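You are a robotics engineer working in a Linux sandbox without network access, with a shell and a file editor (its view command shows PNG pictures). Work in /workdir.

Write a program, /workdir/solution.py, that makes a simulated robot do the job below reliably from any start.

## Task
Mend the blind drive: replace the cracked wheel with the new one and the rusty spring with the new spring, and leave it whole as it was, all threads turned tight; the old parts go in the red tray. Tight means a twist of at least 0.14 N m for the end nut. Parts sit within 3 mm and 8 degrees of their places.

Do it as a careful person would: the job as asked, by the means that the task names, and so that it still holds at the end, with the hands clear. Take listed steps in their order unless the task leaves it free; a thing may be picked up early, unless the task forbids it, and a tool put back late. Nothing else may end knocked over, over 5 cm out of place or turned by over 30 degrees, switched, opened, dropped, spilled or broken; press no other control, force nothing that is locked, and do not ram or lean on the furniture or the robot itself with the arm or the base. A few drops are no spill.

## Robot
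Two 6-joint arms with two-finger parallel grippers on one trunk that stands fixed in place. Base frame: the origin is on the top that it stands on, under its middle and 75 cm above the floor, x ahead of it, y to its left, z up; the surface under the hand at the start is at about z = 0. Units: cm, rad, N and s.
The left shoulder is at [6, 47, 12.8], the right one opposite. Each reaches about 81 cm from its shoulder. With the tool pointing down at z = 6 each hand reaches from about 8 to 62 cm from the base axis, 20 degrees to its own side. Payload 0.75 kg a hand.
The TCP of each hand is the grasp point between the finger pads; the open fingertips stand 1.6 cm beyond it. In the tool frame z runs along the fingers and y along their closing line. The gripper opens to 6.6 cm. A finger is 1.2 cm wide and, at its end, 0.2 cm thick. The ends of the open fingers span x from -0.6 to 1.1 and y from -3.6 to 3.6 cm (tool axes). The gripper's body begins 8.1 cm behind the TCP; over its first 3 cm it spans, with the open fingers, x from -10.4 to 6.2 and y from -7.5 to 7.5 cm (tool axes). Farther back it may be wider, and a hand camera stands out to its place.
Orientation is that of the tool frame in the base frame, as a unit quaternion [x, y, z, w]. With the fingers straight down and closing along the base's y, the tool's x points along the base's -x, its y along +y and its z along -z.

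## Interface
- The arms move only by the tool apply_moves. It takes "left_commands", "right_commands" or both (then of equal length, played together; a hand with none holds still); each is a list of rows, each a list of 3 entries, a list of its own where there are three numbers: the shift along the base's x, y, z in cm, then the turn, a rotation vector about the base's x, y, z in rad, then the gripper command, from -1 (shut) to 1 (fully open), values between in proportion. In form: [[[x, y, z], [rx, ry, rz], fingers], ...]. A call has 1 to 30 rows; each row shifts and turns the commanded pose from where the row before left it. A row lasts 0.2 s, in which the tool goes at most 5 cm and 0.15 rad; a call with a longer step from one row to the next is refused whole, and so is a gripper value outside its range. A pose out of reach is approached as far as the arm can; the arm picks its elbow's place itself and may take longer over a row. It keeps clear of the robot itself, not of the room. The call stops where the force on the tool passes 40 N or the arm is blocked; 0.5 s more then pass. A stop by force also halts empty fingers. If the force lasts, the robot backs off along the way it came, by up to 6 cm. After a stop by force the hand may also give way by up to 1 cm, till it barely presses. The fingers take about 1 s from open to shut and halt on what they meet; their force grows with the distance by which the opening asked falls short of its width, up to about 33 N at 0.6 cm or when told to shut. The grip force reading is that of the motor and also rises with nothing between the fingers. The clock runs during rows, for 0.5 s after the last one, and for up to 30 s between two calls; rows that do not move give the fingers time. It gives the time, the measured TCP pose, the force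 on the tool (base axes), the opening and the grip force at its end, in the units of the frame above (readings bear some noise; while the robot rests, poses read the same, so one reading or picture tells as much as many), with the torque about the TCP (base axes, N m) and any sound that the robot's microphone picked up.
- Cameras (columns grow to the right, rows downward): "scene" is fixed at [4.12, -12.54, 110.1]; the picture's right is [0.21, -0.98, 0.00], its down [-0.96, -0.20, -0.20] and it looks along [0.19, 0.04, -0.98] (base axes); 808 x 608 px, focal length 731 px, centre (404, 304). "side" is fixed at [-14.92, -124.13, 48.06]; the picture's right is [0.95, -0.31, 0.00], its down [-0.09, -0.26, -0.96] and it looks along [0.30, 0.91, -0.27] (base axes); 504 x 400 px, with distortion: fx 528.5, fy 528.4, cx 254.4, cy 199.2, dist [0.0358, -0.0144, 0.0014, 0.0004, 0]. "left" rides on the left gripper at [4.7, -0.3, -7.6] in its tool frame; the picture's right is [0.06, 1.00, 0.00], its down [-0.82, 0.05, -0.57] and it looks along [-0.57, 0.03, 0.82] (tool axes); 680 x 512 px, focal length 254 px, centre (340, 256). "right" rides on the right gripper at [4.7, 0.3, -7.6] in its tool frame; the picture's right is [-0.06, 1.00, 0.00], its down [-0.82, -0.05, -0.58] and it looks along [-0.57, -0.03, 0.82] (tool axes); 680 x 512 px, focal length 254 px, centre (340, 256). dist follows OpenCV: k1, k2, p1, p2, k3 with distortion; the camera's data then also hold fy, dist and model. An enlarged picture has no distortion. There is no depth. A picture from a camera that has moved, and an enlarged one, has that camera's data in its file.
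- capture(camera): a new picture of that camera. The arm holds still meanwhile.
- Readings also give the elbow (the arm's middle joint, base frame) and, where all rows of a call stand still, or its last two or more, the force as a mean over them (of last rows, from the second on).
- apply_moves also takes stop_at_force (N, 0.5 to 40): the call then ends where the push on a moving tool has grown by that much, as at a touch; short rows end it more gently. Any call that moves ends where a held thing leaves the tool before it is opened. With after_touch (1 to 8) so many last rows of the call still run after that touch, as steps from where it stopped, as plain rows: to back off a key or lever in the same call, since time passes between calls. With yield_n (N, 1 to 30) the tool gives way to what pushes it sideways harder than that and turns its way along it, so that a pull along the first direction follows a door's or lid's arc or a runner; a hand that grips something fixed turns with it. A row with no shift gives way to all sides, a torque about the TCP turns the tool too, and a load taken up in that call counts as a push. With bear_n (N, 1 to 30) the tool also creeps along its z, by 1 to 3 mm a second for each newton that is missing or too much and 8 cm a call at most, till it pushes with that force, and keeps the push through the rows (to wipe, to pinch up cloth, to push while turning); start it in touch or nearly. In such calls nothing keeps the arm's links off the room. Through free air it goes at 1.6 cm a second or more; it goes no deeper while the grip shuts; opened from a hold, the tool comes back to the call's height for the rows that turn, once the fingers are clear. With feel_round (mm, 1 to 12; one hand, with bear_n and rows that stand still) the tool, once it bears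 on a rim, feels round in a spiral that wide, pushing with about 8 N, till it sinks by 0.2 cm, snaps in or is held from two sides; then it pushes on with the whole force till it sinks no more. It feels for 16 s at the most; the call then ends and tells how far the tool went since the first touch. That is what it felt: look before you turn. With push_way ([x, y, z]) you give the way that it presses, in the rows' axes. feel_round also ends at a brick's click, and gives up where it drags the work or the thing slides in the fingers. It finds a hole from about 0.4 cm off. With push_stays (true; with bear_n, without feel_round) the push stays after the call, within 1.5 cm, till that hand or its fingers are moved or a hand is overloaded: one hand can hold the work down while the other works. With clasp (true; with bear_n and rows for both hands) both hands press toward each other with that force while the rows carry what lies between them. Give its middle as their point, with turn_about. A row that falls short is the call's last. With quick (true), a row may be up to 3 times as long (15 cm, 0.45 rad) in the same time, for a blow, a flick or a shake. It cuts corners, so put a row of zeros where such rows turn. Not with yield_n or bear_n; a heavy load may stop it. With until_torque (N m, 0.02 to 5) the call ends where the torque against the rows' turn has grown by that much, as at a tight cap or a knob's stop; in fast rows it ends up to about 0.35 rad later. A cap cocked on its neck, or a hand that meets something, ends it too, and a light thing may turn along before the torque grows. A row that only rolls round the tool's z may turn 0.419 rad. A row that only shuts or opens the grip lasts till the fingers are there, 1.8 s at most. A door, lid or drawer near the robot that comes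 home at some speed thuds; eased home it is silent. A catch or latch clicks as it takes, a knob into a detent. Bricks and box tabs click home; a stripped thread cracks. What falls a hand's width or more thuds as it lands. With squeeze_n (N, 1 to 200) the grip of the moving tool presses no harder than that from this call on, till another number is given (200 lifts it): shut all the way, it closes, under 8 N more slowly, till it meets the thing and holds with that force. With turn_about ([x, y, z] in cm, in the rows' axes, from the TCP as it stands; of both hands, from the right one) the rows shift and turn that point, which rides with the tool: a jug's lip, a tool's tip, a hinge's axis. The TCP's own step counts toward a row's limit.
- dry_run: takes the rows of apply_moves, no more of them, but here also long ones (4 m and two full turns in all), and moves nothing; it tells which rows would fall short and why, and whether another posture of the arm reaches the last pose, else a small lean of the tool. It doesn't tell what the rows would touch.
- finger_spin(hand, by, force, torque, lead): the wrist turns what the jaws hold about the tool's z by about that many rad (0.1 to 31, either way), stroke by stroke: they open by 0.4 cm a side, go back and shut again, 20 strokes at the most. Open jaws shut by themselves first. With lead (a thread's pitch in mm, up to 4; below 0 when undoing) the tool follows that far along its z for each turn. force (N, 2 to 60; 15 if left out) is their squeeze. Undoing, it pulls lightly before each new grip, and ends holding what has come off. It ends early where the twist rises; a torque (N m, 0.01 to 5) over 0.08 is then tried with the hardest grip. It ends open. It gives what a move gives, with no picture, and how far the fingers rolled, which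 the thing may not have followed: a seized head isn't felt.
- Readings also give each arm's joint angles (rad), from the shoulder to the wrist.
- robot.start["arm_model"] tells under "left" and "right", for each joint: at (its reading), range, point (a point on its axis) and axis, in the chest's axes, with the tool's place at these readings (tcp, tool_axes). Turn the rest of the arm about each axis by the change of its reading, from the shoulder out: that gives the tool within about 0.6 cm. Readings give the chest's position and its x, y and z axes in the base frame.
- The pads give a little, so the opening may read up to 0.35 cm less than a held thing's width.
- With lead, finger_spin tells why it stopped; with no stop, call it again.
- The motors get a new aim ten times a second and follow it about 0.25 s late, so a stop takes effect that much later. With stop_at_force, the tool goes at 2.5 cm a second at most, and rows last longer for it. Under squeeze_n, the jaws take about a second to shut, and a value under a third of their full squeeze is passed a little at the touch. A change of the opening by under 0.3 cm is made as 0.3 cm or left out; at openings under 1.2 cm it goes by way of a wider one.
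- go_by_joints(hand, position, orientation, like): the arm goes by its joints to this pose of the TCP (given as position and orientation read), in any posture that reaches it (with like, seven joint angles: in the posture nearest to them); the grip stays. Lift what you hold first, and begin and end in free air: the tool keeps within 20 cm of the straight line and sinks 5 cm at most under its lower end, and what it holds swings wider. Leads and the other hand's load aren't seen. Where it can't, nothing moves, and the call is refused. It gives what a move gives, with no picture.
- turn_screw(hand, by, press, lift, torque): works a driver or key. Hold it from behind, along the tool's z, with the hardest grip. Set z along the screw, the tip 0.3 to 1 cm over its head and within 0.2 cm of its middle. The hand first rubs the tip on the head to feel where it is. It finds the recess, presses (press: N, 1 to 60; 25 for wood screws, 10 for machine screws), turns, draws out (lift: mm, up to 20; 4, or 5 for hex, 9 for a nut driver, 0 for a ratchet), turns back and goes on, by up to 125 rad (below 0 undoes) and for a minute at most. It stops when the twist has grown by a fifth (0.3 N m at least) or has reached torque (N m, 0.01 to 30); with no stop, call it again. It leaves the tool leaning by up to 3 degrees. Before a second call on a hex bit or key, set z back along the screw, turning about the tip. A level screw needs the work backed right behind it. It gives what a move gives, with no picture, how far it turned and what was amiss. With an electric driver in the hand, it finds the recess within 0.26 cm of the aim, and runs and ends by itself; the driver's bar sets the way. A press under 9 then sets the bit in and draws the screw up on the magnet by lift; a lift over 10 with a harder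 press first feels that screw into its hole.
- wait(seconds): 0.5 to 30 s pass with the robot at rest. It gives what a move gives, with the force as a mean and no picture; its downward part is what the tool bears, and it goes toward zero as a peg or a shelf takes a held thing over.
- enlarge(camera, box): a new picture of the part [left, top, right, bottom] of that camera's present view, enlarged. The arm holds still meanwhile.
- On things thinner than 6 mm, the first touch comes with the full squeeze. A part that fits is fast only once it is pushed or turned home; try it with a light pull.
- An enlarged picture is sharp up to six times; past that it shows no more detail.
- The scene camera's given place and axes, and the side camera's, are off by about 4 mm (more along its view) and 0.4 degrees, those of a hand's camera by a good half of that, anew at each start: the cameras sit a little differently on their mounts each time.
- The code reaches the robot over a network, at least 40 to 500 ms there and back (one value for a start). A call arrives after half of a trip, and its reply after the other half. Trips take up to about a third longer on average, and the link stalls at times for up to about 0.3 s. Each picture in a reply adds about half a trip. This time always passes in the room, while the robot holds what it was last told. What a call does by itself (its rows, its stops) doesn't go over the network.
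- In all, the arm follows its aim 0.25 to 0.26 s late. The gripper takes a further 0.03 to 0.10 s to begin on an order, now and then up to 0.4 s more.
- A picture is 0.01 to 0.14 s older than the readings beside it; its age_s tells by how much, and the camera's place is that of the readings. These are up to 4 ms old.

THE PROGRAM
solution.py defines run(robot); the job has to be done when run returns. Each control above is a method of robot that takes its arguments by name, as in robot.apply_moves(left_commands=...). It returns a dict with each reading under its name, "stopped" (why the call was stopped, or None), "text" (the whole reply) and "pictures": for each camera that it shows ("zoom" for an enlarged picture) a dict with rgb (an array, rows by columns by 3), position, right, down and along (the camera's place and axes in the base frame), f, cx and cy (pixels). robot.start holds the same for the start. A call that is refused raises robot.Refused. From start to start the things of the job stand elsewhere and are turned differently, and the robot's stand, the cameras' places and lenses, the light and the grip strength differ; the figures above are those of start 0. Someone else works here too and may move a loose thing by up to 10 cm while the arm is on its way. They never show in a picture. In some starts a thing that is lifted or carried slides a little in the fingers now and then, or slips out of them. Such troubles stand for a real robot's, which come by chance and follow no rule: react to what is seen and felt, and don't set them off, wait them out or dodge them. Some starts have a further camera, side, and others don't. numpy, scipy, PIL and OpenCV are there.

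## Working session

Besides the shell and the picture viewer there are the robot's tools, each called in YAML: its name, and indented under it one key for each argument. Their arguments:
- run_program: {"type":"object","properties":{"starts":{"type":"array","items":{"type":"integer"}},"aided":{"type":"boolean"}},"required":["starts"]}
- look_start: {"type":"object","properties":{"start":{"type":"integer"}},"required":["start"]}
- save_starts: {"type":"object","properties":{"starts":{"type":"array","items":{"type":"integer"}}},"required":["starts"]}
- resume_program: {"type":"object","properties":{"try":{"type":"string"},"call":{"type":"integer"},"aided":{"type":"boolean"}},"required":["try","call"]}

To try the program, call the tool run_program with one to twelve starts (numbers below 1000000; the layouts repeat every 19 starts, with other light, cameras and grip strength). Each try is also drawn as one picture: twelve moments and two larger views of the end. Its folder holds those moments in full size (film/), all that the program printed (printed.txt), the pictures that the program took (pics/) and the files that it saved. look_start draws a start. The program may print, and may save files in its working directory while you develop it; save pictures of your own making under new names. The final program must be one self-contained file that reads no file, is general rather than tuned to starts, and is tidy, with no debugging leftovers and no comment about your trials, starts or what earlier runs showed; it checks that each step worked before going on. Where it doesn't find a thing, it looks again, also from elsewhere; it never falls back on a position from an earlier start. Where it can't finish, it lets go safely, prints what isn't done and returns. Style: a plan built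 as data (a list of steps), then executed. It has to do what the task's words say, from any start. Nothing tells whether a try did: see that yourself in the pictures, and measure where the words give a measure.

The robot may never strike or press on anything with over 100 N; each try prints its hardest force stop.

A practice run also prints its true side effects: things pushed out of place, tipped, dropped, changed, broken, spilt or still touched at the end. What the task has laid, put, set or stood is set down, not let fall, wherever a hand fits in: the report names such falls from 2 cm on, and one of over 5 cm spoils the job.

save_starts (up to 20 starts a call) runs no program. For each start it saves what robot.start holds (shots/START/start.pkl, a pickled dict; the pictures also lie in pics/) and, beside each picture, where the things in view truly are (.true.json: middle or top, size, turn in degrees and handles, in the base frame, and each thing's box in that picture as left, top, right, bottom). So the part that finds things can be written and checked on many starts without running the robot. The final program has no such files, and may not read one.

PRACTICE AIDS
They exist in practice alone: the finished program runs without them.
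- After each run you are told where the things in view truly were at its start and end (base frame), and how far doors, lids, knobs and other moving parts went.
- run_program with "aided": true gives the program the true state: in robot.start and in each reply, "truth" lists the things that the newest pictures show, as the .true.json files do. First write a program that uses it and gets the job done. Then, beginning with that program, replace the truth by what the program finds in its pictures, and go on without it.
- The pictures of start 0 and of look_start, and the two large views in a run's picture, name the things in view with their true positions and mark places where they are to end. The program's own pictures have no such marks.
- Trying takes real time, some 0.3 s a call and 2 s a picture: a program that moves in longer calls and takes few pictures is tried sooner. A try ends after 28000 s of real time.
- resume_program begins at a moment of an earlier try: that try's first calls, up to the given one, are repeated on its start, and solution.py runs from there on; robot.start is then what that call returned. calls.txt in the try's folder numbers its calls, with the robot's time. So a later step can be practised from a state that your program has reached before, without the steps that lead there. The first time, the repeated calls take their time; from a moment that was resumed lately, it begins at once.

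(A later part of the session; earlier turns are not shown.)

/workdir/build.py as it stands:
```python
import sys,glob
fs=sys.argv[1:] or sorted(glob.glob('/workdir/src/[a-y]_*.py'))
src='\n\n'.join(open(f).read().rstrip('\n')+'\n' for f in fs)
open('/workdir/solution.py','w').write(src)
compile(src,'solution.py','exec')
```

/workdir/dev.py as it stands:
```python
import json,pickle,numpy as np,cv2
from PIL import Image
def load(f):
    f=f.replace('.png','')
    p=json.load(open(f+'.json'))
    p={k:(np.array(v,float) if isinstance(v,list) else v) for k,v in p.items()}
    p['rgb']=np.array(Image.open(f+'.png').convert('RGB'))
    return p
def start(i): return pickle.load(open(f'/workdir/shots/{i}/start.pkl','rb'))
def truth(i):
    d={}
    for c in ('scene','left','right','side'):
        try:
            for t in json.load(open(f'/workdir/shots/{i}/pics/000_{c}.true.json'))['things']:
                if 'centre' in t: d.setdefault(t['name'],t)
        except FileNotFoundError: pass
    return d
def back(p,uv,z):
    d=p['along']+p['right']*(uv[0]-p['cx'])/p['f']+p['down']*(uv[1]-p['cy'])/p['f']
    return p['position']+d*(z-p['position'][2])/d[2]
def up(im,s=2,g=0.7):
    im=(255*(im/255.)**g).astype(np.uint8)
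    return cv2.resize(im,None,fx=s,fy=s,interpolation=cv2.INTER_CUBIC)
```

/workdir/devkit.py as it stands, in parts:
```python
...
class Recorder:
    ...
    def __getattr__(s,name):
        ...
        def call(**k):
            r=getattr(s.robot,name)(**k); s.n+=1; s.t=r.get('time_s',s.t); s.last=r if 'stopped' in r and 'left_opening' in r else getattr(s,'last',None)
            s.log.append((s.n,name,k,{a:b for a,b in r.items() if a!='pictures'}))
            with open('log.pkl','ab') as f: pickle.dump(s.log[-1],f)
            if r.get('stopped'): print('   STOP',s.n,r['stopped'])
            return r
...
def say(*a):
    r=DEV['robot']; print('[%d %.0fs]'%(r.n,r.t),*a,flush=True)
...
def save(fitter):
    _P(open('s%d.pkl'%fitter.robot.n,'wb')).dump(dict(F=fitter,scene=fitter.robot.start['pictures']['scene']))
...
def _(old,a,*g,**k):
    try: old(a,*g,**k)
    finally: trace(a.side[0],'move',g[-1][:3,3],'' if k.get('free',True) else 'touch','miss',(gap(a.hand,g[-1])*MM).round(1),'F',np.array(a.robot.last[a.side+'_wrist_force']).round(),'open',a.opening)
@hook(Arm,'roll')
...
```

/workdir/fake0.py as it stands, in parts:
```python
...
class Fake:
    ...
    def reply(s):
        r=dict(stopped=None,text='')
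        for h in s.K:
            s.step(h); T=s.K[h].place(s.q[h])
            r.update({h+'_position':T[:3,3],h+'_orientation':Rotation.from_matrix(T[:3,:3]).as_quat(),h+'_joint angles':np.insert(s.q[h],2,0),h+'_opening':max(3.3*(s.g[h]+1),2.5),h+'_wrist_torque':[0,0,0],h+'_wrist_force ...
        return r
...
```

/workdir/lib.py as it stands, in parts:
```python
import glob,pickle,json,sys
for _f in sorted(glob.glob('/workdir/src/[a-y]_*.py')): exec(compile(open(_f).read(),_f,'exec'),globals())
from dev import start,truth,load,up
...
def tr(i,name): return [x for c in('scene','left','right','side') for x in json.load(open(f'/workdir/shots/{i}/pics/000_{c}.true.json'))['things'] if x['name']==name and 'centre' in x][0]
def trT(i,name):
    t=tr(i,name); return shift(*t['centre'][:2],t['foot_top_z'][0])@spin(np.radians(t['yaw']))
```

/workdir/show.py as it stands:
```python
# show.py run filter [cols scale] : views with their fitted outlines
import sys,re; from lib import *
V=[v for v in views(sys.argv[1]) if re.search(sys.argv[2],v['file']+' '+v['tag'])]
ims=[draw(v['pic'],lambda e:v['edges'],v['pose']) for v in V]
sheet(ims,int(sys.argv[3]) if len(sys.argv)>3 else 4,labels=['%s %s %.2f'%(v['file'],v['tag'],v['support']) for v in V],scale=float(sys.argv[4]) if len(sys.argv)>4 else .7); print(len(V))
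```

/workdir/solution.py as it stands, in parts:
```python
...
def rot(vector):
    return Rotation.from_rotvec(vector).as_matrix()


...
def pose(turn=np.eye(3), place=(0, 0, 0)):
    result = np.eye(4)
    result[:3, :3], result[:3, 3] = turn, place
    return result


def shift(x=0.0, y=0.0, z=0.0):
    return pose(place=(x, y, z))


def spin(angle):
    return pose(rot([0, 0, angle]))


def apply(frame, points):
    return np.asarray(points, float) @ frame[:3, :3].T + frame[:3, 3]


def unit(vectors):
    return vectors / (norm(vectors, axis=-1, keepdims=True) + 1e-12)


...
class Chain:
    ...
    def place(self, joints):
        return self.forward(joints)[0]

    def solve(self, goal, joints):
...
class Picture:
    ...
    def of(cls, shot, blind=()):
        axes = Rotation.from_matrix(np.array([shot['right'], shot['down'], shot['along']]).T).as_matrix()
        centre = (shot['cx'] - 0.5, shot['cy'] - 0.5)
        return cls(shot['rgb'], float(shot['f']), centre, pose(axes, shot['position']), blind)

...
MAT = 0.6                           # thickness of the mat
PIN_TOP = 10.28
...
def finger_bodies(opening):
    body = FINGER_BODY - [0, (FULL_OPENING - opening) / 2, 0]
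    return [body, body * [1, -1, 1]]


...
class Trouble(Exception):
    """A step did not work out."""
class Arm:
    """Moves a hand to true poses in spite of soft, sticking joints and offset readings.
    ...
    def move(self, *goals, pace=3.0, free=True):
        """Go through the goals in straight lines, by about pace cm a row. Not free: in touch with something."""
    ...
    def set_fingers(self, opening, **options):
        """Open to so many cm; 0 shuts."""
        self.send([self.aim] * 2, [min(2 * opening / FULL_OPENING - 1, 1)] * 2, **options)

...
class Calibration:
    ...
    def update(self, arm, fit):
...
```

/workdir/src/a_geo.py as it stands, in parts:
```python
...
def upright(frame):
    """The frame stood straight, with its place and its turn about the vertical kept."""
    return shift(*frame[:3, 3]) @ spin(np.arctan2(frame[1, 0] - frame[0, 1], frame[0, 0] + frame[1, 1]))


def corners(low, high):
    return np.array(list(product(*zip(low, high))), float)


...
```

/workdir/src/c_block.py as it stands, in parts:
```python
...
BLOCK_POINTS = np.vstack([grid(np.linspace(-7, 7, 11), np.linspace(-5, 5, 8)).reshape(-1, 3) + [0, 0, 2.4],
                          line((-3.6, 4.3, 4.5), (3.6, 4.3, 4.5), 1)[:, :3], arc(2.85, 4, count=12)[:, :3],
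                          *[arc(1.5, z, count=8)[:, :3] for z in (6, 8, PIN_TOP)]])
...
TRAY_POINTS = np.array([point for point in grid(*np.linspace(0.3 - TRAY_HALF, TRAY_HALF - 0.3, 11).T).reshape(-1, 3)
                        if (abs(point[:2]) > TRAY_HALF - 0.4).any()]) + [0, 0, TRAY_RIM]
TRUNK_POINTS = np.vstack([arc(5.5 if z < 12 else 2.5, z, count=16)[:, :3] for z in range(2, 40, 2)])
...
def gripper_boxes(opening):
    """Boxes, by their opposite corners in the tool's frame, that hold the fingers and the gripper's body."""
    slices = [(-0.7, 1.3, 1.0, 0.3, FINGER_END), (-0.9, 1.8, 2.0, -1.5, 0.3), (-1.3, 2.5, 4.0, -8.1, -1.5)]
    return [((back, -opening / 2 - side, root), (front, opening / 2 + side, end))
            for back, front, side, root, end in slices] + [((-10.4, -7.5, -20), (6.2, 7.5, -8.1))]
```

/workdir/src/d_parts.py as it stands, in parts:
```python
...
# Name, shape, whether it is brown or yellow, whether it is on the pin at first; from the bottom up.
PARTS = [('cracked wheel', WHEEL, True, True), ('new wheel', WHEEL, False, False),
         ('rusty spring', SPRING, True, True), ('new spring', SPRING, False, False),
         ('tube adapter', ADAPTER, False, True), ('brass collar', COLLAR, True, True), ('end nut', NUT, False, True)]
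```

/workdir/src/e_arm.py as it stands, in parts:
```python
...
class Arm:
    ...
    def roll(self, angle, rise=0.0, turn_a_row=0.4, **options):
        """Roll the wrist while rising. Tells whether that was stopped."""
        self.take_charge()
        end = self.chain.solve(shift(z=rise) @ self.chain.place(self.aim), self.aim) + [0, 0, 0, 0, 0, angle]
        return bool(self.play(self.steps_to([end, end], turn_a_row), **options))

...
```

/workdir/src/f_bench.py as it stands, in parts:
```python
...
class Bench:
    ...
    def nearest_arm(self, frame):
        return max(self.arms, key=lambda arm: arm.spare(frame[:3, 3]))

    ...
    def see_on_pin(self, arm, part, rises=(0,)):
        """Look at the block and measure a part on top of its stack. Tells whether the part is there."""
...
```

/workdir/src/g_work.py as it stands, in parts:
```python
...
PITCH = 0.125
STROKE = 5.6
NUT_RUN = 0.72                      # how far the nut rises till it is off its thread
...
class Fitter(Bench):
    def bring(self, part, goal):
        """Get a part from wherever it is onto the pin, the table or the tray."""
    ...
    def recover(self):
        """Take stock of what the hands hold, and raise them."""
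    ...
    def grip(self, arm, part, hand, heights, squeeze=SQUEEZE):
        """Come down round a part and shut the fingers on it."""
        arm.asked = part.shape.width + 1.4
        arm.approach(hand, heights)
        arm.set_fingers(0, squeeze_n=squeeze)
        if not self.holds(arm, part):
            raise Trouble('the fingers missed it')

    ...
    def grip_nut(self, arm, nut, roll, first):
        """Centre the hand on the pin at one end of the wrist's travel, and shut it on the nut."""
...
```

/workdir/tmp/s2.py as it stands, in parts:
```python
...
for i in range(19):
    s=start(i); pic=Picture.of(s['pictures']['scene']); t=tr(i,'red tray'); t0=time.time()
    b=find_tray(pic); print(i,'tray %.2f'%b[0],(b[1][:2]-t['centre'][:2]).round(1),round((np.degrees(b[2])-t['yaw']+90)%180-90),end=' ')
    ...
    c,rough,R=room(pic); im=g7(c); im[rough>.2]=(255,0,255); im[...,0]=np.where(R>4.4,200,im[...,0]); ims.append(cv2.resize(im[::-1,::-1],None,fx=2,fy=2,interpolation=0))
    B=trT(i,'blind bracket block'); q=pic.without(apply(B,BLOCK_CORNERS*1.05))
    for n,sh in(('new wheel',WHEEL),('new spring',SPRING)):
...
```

```bash
cd /workdir && cat > fake.py <<'EOF'
# offline stand-in: fake.py start [event ...]; events: move:NAME:call:dx:dy  slip:NAME:z  slide:NAME
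import sys,os,shutil,types,time; sys.path.insert(0,'/workdir')
from lib import *
rng=np.random.default_rng(int(os.environ.get('SEED',0)))
def ring(r,z,d=0,n=40):
    t=np.arange(n)*2*np.pi/n; R=r+d*np.cos(10*t); return np.c_[R*np.cos(t),R*np.sin(t),z+0*t]
def rect(x0,x1,y0,y1,z): return np.array([(x0,y0,z),(x1,y0,z),(x1,y1,z),(x0,y1,z)],float)
def loft(lo,hi,ilo=None,ihi=None):
    F=[[hi]+([ihi] if ihi is not None else []),[lo]+([ilo] if ilo is not None else [])]
    for a,b in((lo,hi),(ilo,ihi)):
        if a is not None: F+=[[np.array([a[k-1],a[k],b[k],b[k-1]])] for k in range(len(a))]
    return F
def tube(r,l,h,b=0): return loft(ring(r,l),ring(r,h),*((ring(b,l),ring(b,h)) if b else ()))
def box(x0,x1,y0,y1,l,h): return loft(rect(x0,x1,y0,y1,l),rect(x0,x1,y0,y1,h))
MESH={WHEEL:tube(2.397,.05,1,.633)+tube(1.347,1,2.6,.633),SPRING:tube(.88,.26,1.6,.68),ADAPTER:loft(ring(1.809,0),ring(1.768,3.5),ring(1.45,0),ring(.647,3.5)),
 COLLAR:tube(1.298,.03,.85,.626),NUT:loft(ring(1.408,.085,.08,80),ring(1.313,1.415,.075,80),ring(.429,.085),ring(.429,1.4))}
COL={'cracked wheel':(150,145,105),'new wheel':(170,185,200),'rusty spring':(80,50,40),'new spring':(130,150,160),'tube adapter':(105,120,128),'brass collar':(130,120,55),'end nut':(50,58,62)}
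BLOCK=[(box(-6.9,6.9,-4.9,4.9,0.1,2.1),(40,52,72)),(box(-3.587,3.587,-3.594,4.125,2.2,2.46)+box(-3.587,3.587,4.125,4.389,2.2,4.458)+box(-5.776,5.776,-.795,.795,2.2,2.428),(110,125,140)),
 (tube(2.844,2.5,3.914,2.5),(170,185,195)),(tube(.6,2.5,8.4)+tube(.42,8.4,10.17)+tube(.304,10.17,10.28),(140,155,170))]
TRAY=loft(rect(-6.5,6.5,-5,5,0),rect(-6.5,6.5,-5,5,2.2),rect(-6.1,6.1,-4.6,4.6,0),rect(-6.1,6.1,-4.6,4.6,2.2))+box(-6.1,6.1,-4.6,4.6,0,.4)
def render(cam,f,c,size,things):
    W,H=size; im=np.full((H,W,3),(130,148,166),np.float32); Z=np.full((H,W),1e9,np.float32); V=inv(cam); L=V[:3,:3]@unit(np.array([.3,.2,1.]))
    for T,faces,col in things:
        M=V@T
        for face in faces:
            P=[apply(M,p) for p in face]
            if P[0][:,2].min()<1:
                if len(P)>1 or P[0][:,2].max()<1: continue
                Q=[]
                for a,b in zip(np.roll(P[0],1,0),P[0]):
                    if (a[2]<1)!=(b[2]<1): Q.append(a+(b-a)*(1-a[2])/(b[2]-a[2]))
                    if b[2]>=1: Q.append(b)
                P=[np.array(Q)]
            px=[c+f*p[:,:2]/p[:,2:] for p in P]; lo=np.maximum(np.floor(px[0].min(0)),0).astype(int); hi=np.minimum(np.ceil(px[0].max(0))+1,size).astype(int)
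            if (hi<=lo).any(): continue
            k=len(P[0]); n=unit(np.cross(P[0][k//3]-P[0][0],P[0][2*k//3]-P[0][0])); m=np.zeros((hi[1]-lo[1],hi[0]-lo[0]),np.uint8)
            cv2.fillPoly(m,[np.round((p-lo)*16).astype(np.int32) for p in px],1,8,4)
            d=(n@P[0][0])/(n[0]*(np.arange(lo[0],hi[0])-c[0])[None]/f+n[1]*(np.arange(lo[1],hi[1])-c[1])[:,None]/f+n[2]+1e-9)
            z=Z[lo[1]:hi[1],lo[0]:hi[0]]; ok=(m>0)&(d<z)&(d>0); z[ok]=d[ok]; im[lo[1]:hi[1],lo[0]:hi[0]][ok]=np.array(col)*(.5+.5*abs(n@L))
    return im
class Fake:
    class Refused(Exception): pass
    def __init__(s,i,events):
        s.start=start(i); s.n=0; s.t=0; s.pics=0; s.events=[e.split(':') for e in events]; s.A={h:Arm(s,h) for h in('left','right')}
        s.K={h:a.chain for h,a in s.A.items()}; s.q={h:a.joints for h,a in s.A.items()}; s.cmd={h:s.K[h].tool for h in s.K}; s.g={h:6.6 for h in s.K}; s.held={h:None for h in s.K}
        s.off={h:rng.normal(size=6)*np.radians([.6,.6,.6,2.5,2.5,2]) for h in s.K}; s.twist=0
        s.T={'block':trT(i,'blind bracket block'),'tray':trT(i,'red tray')}; s.shape={n:sh for n,sh,_,_ in PARTS}
        try: s.mat=trT(i,'green work board')
        except IndexError: s.mat=shift(28.2,-.7)@spin(np.radians(-93))
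        for n,sh,_,on in PARTS:
            if on: s.T[n]=s.T['block']@shift(z=sh.seat)
            else: s.T[n]=shift(*tr(i,n)['centre'][:2],0); s.T[n][2,3]=s.support(n,s.T[n])
        if tr(i,'new wheel')['tilt']>5: s.T['new wheel']=s.T['new wheel']@pose(rot([0,-.24,0]))
        s.turned=0.
    def hand(s,h): return s.K[h].place(s.q[h]+s.off[h])
    def support(s,n,T):
        b=(inv(s.T['block'])@T)[:3,3]; r=norm(b[:2])
        if r<.3: return MAT+s.shape[n].seat+(NUT_RUN if n=='end nut' else 0)
        if r<1.5 and b[2]>9: return MAT+PIN_TOP
        if (abs((inv(s.T['tray'])@T)[:2,3])<(6,4.5)).all(): return 1.
        return MAT*(abs((inv(s.mat)@T)[:2,3])<(35,15)).all()
    def engaged(s): return s.turned<NUT_RUN/PITCH*2*np.pi
    def step(s,h):
        K=s.K[h]; a=K.solve(s.cmd[h],s.q[h]); assert abs(a[5])<3.054 and a[2]>.1,(a,s.cmd[h]); old=s.q[h]
        a=K.solve(s.cmd[h]@pose(rot(rng.normal(size=3)*.002)),a)-np.array([0,-18,-8,0,-2,0])*1e-3; b=np.array([6.5,11,8,2,2,6])*1e-3
        s.q[h]=np.clip(old,a-b,a+b); s.twist=0
        if s.held[h]:
            n,G=s.held[h]; T=s.hand(h)@G; want=max(s.support(n,T),T[2,3]); d=(s.q[h]-old)[5]
            on=norm((T-s.T['block'])[:2,3])<.5
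            if n=='end nut' and on and (s.engaged() or d<-.02 and T[2,3]<MAT+NUT.seat+NUT_RUN+.1):
                if s.turned+d<-.5: d=-.5-s.turned; s.q[h][5]=old[5]+d; s.twist=.4+min((old[5]+d-a[5])*15,.3)
                s.turned=min(s.turned+d,NUT_RUN/PITCH*2*np.pi+.01); s.twist=s.twist or -np.sign(d)*(.07+max(-s.turned,0)*.66); want=MAT+NUT.seat+s.turned*PITCH/2/np.pi
            if abs(want-T[2,3])>1e-6: s.q[h]=K.solve(shift(z=want-T[2,3])@K.place(s.q[h]),s.q[h])
            s.T[n]=s.hand(h)@G
            if n=='end nut' and s.engaged(): s.T[n]=shift(*s.T['block'][:2,3],want)@upright(pose(s.T[n][:3,:3]))
            for e in s.events:
                if e[0]=='slip' and e[1]==n and s.T[n][2,3]>float(e[2]) and (len(e)<4 or not on):
                    s.events.remove(e); s.drop(h,1.5*(not on)); s.g[h]=0; print('** slip',n,s.T[n][:3,3]); return 'a held thing left the tool'
                if e[0]=='slide' and e[1]==n and s.T[n][2,3]>12: s.events.remove(e); s.held[h]=(n,shift(.1,0,.3)@pose(rot([0,.15,0]))@G); print('** slide',n)
        H=s.hand(h); assert H[2,3]>1.3,H
        P=np.vstack([apply(s.T['block'],BLOCK_POINTS),apply(s.T['tray'],TRAY_POINTS),TRUNK_POINTS]); p=apply(inv(H),P)
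        if norm((H-s.T['block'])[:2,3])>1 and min(norm(p-np.clip(p,*bx),axis=1).min() for bx in gripper_boxes(s.g[h]))<1e-6: print('!! touch',h,s.n,H[:3,3])
        if norm(s.hand('left')[:3,3]-s.hand('right')[:3,3])<20: print('!! hands close',s.n)
    def drop(s,h,scatter=0):
        n,G=s.held[h]; s.held[h]=None; T=upright(s.T[n]); T[:2,3]+=rng.normal(size=2)*scatter
        if not(n=='end nut' and s.engaged()):
            z=s.support(n,T)
            if T[2,3]-z>.5: print('!! fall',n,round(T[2,3]-z,1))
            T[2,3]=z
        if norm((T-s.T['block'])[:2,3])<.3: T[:2,3]=s.T['block'][:2,3]
        s.T[n]=T
    def fingers(s,h,o):
        if s.held[h]:
            if o>s.g[h]: s.drop(h); s.g[h]=o
            return
        s.g[h]=o
        for n,sh in s.shape.items():
            G=inv(s.hand(h))@s.T[n]
            if o<sh.width and abs(G[0,3])<.6 and abs(G[1,3])<.8 and abs(G[2,3]-sh.hold)<.4:
                if abs(G[:2,3]).max()>.25: print('!! off-centre grip',n,G[:3,3])
                G[1,3]=0; s.held[h]=(n,G); s.g[h]=sh.width
    def reply(s,stopped=None):
        s.n+=1; r=dict(stopped=stopped,text='',time_s=s.t)
        for e in list(s.events):
            if e[0]=='move' and s.n>=int(e[2]):
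                s.events.remove(e); M=shift(float(e[3]),float(e[4])); print('** moved',e)
                for n in s.shape:
                    if n!=e[1] and e[1] in('block','tray') and norm((s.T[n]-s.T[e[1]])[:2,3])<5 and s.T[n][2,3]<11 and not any(x and x[0]==n for x in s.held.values()): s.T[n]=M@s.T[n]
                s.T[e[1]]=M@s.T[e[1]]
        for h in s.K:
            T=s.K[h].place(s.q[h]); q=s.q[h]
            r.update({h+'_position':T[:3,3],h+'_orientation':Rotation.from_matrix(T[:3,:3]).as_quat(),h+'_joint angles':np.insert(q*s.K[h].signs,2,0),h+'_opening':s.g[h],h+'_wrist_torque':(-T[:3,2]*s.twist).tolist(),h+'_wrist_force':[0,0,0],h+'_gripper_force':0,h+'_elbow':s.elbow(h)})
        return r
    def elbow(s,h):
        K=s.K[h]; F=np.eye(4)
        for k in(0,1): R=rot(K.axes[k]*(s.q[h]-K.rest)[k]); F=F@pose(R,K.points[k]-R@K.points[k])
        return apply(F,K.points[2])
    def apply_moves(s,left_commands=None,right_commands=None,**k):
        assert set(k)<={'squeeze_n','until_torque'}
        for h,rows in(('left',left_commands),('right',right_commands)):
            if rows is None: continue
            assert 1<=len(rows)<=30; json.dumps(rows); s.t+=.8
            for d,w,g in rows:
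                assert norm(d)<=5 and (norm(w)<=.15 or norm(w)<=.419 and norm(np.cross(w,s.cmd[h][:3,2]))<.002) and -1<=g<=1,(d,w,g)
                s.cmd[h]=pose(rot(w)@s.cmd[h][:3,:3],s.cmd[h][:3,3]+d); s.fingers(h,3.3*(g+1)); stop=s.step(h); s.t+=.2
                if s.twist>k.get('until_torque',9)+.07: stop='torque'
                if stop: s.cmd[h]=s.K[h].place(s.q[h]); return s.reply(stop)
        return s.reply()
    def go_by_joints(s,hand,position,orientation): s.cmd[hand]=pose(Rotation.from_quat(orientation).as_matrix(),position); s.step(hand); return s.reply()
    def wait(s,**k): return s.reply()
    def capture(s,camera,box=None):
        d=dict(s.start['pictures'][camera]); size=np.array(d['rgb'].shape[1::-1]); s.n+=1; s.pics+=1
        if camera in s.K:
            T=s.K[camera].place(s.q[camera])@inv(s.A[camera].told_mount); d.update(position=T[:3,3],right=T[:3,0],down=T[:3,1],along=T[:3,2]); cam=s.hand(camera)@inv(s.A[camera].mount)
        else: cam=shift(.6,-.6)@Picture.of(d).camera
        if box:
            b=np.array(box,float); assert (b[:2]>=0).all() and (b[2:]<=size).all(); k=(size/(b[2:]-b[:2])).min(); size=np.round((b[2:]-b[:2])*k).astype(int)
            d.update(f=d['f']*k,cx=(d['cx']-b[0])*k,cy=(d['cy']-b[1])*k)
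        things=[(s.mat,globals()['box'](-35,35,-15,15,0,.6),(57,83,77)),(s.T['tray'],TRAY,(115,42,40)),(np.eye(4),tube(5.5,0,5),(70,75,85))]+[(s.T['block'],m,c) for m,c in BLOCK]+[(s.T[n],MESH[sh],COL[n]) for n,sh in s.shape.items()]
        from scipy.spatial import ConvexHull
        for h,a in s.A.items():
            for B in [apply(s.hand(h),(b-b.mean(0))*.93+b.mean(0)) for b in finger_bodies(s.g[h])]+([] if h==camera else [np.vstack([p+corners((-3,)*3,(3,)*3) for p in pq]) for W in [[a.shoulder,s.elbow(h),apply(s.hand(h),(0,0,-20)),apply(s.hand(h),(0,0,-10))]] for pq in zip(W,W[1:])]):
                things.append((np.eye(4),[[B[t]] for t in ConvexHull(B).simplices],(35,38,42)))
        im=render(cam,2*d['f'],np.array([d['cx'],d['cy']])*2-.5,size*2,things); im=cv2.resize(im,None,fx=.5,fy=.5,interpolation=cv2.INTER_AREA)
        d['rgb']=np.clip(im+rng.normal(size=im.shape),0,255).astype(np.uint8)
        return dict(pictures={camera:d,'zoom':d})
    enlarge=capture
if __name__=='__main__':
    out='/tmp/fk'+sys.argv[1]; shutil.rmtree(out,ignore_errors=True); os.makedirs(out); os.chdir(out)
    m=types.ModuleType('sol'); sys.modules['sol']=m; exec(compile(open('/workdir/solution.py').read(),'/workdir/solution.py','exec'),m.__dict__)
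    f=Fake(int(sys.argv[1]),sys.argv[2:]); t0=time.time(); m.run(f)
    print('calls',f.n,'pictures',f.pics,'sim %.0f s'%f.t,'real %.0f s'%(time.time()-t0),'nut turned %.2f'%f.turned)
    print('; '.join('%s %s'%(n,(inv(f.T['tray' if n[0] in'cr' else 'block'])@f.T[n])[:3,3].round(2)) for n in f.shape))
EOF
cat >> src/g_work.py <<'EOF'

    def screw_down(self, arm, nut):
        """Turn the nut stroke by stroke till its twist rises."""
        for stroke in range(12):
            self.grip_nut(arm, nut, STROKE / 2, stroke == 0)
            arm.move(shift(z=-0.08) @ arm.hand, free=False)
            if arm.roll(-STROKE / 2 - arm.joints[5], -PITCH * STROKE / (2 * np.pi), 0.14, until_torque=0.08):
                return
            nut.pose = shift(z=-PITCH * STROKE / (2 * np.pi)) @ nut.pose
        raise Trouble('it does not run down its thread')
EOF
cat > ex5.py <<'EOF'
def run(robot):
    F=Fitter(robot)
    for name,goal in [('end nut','table'),('brass collar','table'),('tube adapter','table'),('rusty spring','tray'),('cracked wheel','tray'),('new wheel','pin'),('new spring','pin'),('tube adapter','pin'),('brass collar','pin'),('end nut','pin')]:
        F.bring(F.parts[name],goal)
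    save(F); say('screw down'); a=F.nearest_arm(F.block); nut=F.parts['end nut']
    F.screw_down(a,nut); say('stopped',a.twist); save(F)
    a.set_fingers(0); say('twist',a.twist)
    F.recover(); F.see_on_pin(a,nut); say(nut.pose[:3,3]); save(F)
EOF
python3 build.py src/[a-y]_*.py devkit.py ex5.py && time python3 fake.py 0
```

```text
[0 0s] end nut pin -> table
[5 4s] end nut pin -> table
[6 4s] end nut pin -> table
end nut: the block is not where it was
[34 55s] end nut pin -> table
[37 64s] end nut pin -> table
end nut: the block is not where it was
[46 80s] end nut pin -> table
[49 89s] end nut pin -> table
end nut: the block is not where it was
[58 106s] end nut pin -> table
[61 114s] end nut pin -> table
end nut: the block is not where it was
[81 151s] end nut pin -> table
[84 160s] end nut pin -> table
end nut: the block is not where it was
[93 176s] end nut pin -> table
[96 185s] end nut pin -> table
[144 265s] end nut hand -> table
[155 287s] brass collar pin -> table
[166 303s] brass collar hand -> table
[176 317s] tube adapter pin -> table
[188 336s] tube adapter hand -> table
[198 350s] rusty spring pin -> tray
[210 369s] rusty spring hand -> tray
[220 385s] rusty spring table -> tray
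[232 408s] rusty spring hand -> tray
[243 425s] cracked wheel pin -> tray
[257 451s] cracked wheel hand -> tray
[267 466s] cracked wheel table -> tray
[276 486s] cracked wheel hand -> tray
[287 503s] new wheel unknown -> pin
[291 512s] new wheel table -> pin
[299 522s] new wheel hand -> pin
[322 554s] new spring unknown -> pin
[326 564s] new spring table -> pin
[335 585s] new spring hand -> pin
[355 612s] tube adapter table -> pin
[363 625s] tube adapter hand -> pin
[384 653s] brass collar table -> pin
[392 666s] brass collar hand -> pin
[409 688s] end nut table -> pin
[417 700s] end nut hand -> pin
[432 718s] screw down
   STOP 496 torque
[496 858s] stopped -0.1868245352763953
[497 859s] twist 0.0
[502 864s] [-0.03 -0.01  8.7 ]
calls 502 pictures 90 sim 864 s real 49 s nut turned -0.18
cracked wheel [ 2.2  -0.07  0.4 ]; new wheel [0.  0.  2.8]; rusty spring [-3.43 -0.29  0.4 ]; new spring [0.   0.   5.35]; tube adapter [0.   0.   4.12]; brass collar [0.   0.   7.64]; end nut [0.   0.   8.62]
real	0m49.959s
user	0m49.514s
sys	0m0.668s
```

```bash
cd /workdir && grep -n "see\|=====" /tmp/fk0/trace.txt | head -70; python3 show.py /tmp/fk0 '^0(0[1-9]|1[0-2])' 4 .7
```

```text
1:[0] ===== end nut pin -> table
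4:[5] ===== end nut pin -> table
6:[6] ===== end nut pin -> table
8:[8]    see block 0.93 391 at [37.07 16.1   0.65] tilt [-0.4 -0.5] off [ 3.1 -0.7  0.5  0.5 -0.4 -0.7]
9:[9]    see block 0.78 330 at [36.77 15.95  0.68] tilt [ 0.8 -0.6] off [ 0.8 -0.7  0.8  0.6  0.8  0. ]
11:[12]    see block 0.74 305 at [37.13 15.65  0.57] tilt [ 0.6 -0.3] off [ 0.9 -0.3 -0.3  0.3  0.6  0. ]
12:[12]    see end nut see_on_pin 0.85 196 at [37.31 15.53  9.33] tilt [-0.4  0.3] off [ 0.1  0.   1.1 -0.3 -0.4  0.1]
23:[23]    see block 0.66 233 at [37.2  15.54  0.6 ] tilt [ 1.3 -0.2] off [ 1.3 -0.1  0.   0.2  1.3  0.2]
24:[23]    see end nut see_on_pin 0.91 231 at [37.38 15.46  9.47] tilt [-1.   0.3] off [-0.4  0.   0.3 -0.  -0.6  1.4]
32:[31]    see block 0.61 215 at [37.37 15.46  0.64] tilt [ 0.4 -0. ] off [ 0.4 -0.   0.4  0.   0.4  0.1]
36:[34] ===== end nut pin -> table
38:[37] ===== end nut pin -> table
40:[39]    see block 0.93 387 at [37.42 15.43  0.63] tilt [-0.6  0.5] off [ 6.6 -5.5  0.3 -0.5 -0.6  0.1]
41:[40]    see block 0.72 298 at [37.32 15.57  0.64] tilt [-0.5 -0.5] off [-0.8 -0.5  0.4  0.5 -0.5  0.2]
43:[43]    see block 0.59 240 at [37.34 15.48  0.53] tilt [ 0.3 -0.2] off [ 1.5 -0.1 -0.7  0.2  0.3 -0.2]
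47:[46] ===== end nut pin -> table
49:[49] ===== end nut pin -> table
51:[51]    see block 0.93 389 at [37.25 15.43  0.54] tilt [-0.2  0.6] off [ 5.5 -5.4 -0.6 -0.6 -0.2  0. ]
52:[52]    see block 0.80 330 at [37.18 15.5   0.64] tilt [ 0.4 -0.3] off [ 0.5 -0.3  0.4  0.3  0.4  0.1]
54:[55]    see block 0.63 257 at [37.37 15.47  0.53] tilt [ 0.2 -0.2] off [ 1.3 -0.  -0.7  0.2  0.2 -0.2]
58:[58] ===== end nut pin -> table
60:[61] ===== end nut pin -> table
62:[63]    see block 0.94 389 at [37.32 15.4   0.52] tilt [-0.5  0.5] off [ 5.8 -5.8 -0.8 -0.5 -0.5  0.1]
63:[64]    see block 0.79 326 at [37.23 15.46  0.62] tilt [0.5 0. ] off [ 0.6  0.2  0.2 -0.   0.5 -0. ]
65:[67]    see block 0.68 275 at [37.4  15.45  0.55] tilt [-0.   0.1] off [ 0.8  0.2 -0.5 -0.1 -0.  -0.1]
66:[67]    see end nut see_on_pin 0.86 219 at [37.31 15.48  9.56] tilt [-0.8  0.1] off [-0.  -0.1 -0.2  0.2  0.2 -1.9]
77:[78]    see block 0.65 230 at [37.3  15.49  0.62] tilt [ 0.  -0.1] off [-0.3 -0.   0.2  0.1  0.   0. ]
81:[81] ===== end nut pin -> table
83:[84] ===== end nut pin -> table
85:[86]    see block 0.93 386 at [37.31 15.44  0.6 ] tilt [-0.5  0.3] off [ 5.9 -5.6  0.  -0.3 -0.5  0.2]
86:[87]    see block 0.80 328 at [37.2  15.52  0.65] tilt [ 0.4 -0.3] off [ 0.3 -0.3  0.5  0.3  0.4  0. ]
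88:[90]    see block 0.58 234 at [37.34 15.48  0.55] tilt [-0.1 -0.1] off [ 0.6  0.  -0.5  0.1 -0.1 -0.2]
92:[93] ===== end nut pin -> table
94:[96] ===== end nut pin -> table
96:[98]    see block 0.93 386 at [37.29 15.43  0.58] tilt [-0.1  0.5] off [ 6.3 -5.3 -0.3 -0.5 -0.1  0.2]
97:[99]    see block 0.79 328 at [37.24 15.5   0.63] tilt [ 0.3 -0.3] off [ 0.2 -0.3  0.3  0.3  0.3  0.1]
99:[102]    see block 0.68 275 at [37.35 15.48  0.53] tilt [-0.1 -0.1] off [ 0.5  0.1 -0.7  0.1 -0.1 -0.2]
100:[102]    see end nut see_on_pin 0.87 221 at [37.27 15.48  9.68] tilt [-0.6  0.3] off [ 0.   0.1  0.  -0.2  0.1  2.4]
113:[115]    see block 0.72 252 at [37.33 15.47  0.65] tilt [-0.7  0.1] off [-0.9  0.1  0.5 -0.1 -0.7 -0.2]
114:[115]    see end nut see_on_pin 0.89 225 at [37.22 15.48  9.76] tilt [-0.5  0.4] off [ 0.1 -0.  -0.3 -0.2  0.1  2.7]
124:[125]    see block 0.71 251 at [37.25 15.48  0.6 ] tilt [-0.3 -0. ] off [-0.4 -0.   0.   0.  -0.3  0.1]
125:[125]    see end nut see_on_pin 0.92 229 at [37.21 15.49  9.87] tilt [-0.5  0.2] off [0.1 0.  0.  0.2 0.1 1.9]
135:[135]    see block 0.72 249 at [37.22 15.47  0.6 ] tilt [-0.1  0.1] off [-0.1  0.1  0.  -0.1 -0.1 -0.1]
136:[135]    see end nut see_on_pin 0.94 232 at [37.2  15.49  9.98] tilt [-0.4  0.1] off [-0.   0.  -0.1  0.   0.   1.6]
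145:[144]    see block 0.75 265 at [37.2  15.46  0.54] tilt [ 0.7 -0.2] off [ 1.1 -0.6 -0.6  0.2  0.7  0.1]
146:[144]    see end nut see_in_hand 0.99 191 at [37.34 15.5  14.76] tilt [-0.6  0.4] off [-0.2  0.4 -0.5 -0.1  0.3 -2.1]
147:[144] ===== end nut hand -> table
157:[155]    see end nut inspect 0.93 234 at [23.61 15.15  0.7 ] tilt [0.  0.3] off [-0.1 -0.2 -0.2 -0.3  0.1  4.5]
158:[155] ===== brass collar pin -> table
160:[157]    see block 0.80 327 at [37.25 15.38  0.72] tilt [0.5 0.3] off [-0.   0.6  1.2 -0.3  0.5  0.1]
161:[157]    see brass collar see_on_pin 0.62 155 at [37.33 15.43  8.35] tilt [ 0.6 -0.8] off [-0.3  0.3  1.1  0.8  0.6 -0. ]
170:[166]    see block 0.67 226 at [37.46 15.35  0.56] tilt [-1.3  0.4] off [-1.3  0.3 -0.5 -0.4 -1.3  0.2]
171:[166]    see brass collar see_in_hand 0.64 161 at [37.2  15.46 14.98] tilt [ 2. -1.] off [-0.6  0.6  1.3  0.3  1.3  0. ]
172:[166] ===== brass collar hand -> table
182:[176]    see brass collar inspect 0.65 202 at [24.44 25.57  0.67] tilt [ 1. -1.] off [ 0.2 -0.3 -0.4  1.   1.  -0.2]
183:[176] ===== tube adapter pin -> table
185:[178]    see block 0.77 314 at [37.23 15.43  0.65] tilt [ 0.2 -0.1] off [ 0.1  0.1  0.5  0.1  0.2 -0.1]
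186:[178]    see tube adapter see_on_pin 0.97 120 at [37.26 15.4   4.79] tilt [0.1 0.2] off [-0.   0.1  0.7 -0.2  0.1 -0. ]
196:[188]    see block 0.77 228 at [37.22 15.39  0.6 ] tilt [0.6 0.1] off [ 0.6  0.   0.  -0.1  0.6 -0.2]
197:[188]    see tube adapter see_in_hand 0.98 128 at [37.31 15.4  12.9 ] tilt [-0.3  0.1] off [ 0.1 -0.1  0.1  0.1 -0.1  0. ]
198:[188] ===== tube adapter hand -> table
208:[198]    see tube adapter inspect 0.98 146 at [21.2   5.18  0.6 ] tilt [0.2 0.1] off [-0.  -0.  -0.1 -0.1  0.2  0. ]
209:[198] ===== rusty spring pin -> tray
211:[200]    see block 0.80 354 at [37.26 15.4   0.61] tilt [ 0.2 -0.1] off [ 0.3 -0.   0.1  0.1  0.2  0.1]
212:[200]    see rusty spring see_on_pin 0.89 118 at [37.3  15.38  5.96] tilt [-0.1  0.3] off [ 0.1  0.1  0.1 -0.3 -0.1 -0. ]
222:[210]    see block 0.72 271 at [37.33 15.37  0.59] tilt [-0.7  0.1] off [-0.8  0.  -0.1 -0.1 -0.7  0. ]
223:[210]    see rusty spring see_in_hand 0.64 75 at [37.28 15.43 14.47] tilt [-0.9  1.4] off [-0.2  0.2  0.9 -1.1 -0.9  0. ]
224:[210] ===== rusty spring hand -> tray
234:[220]    see rusty spring inspect 0.67 114 at [18.03 -4.11  0.67] tilt [0.1 1.1] off [-0.1 -0.1 -0.4 -1.1  0.1 -0.1]
235:[220] ===== rusty spring table -> tray
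12
```

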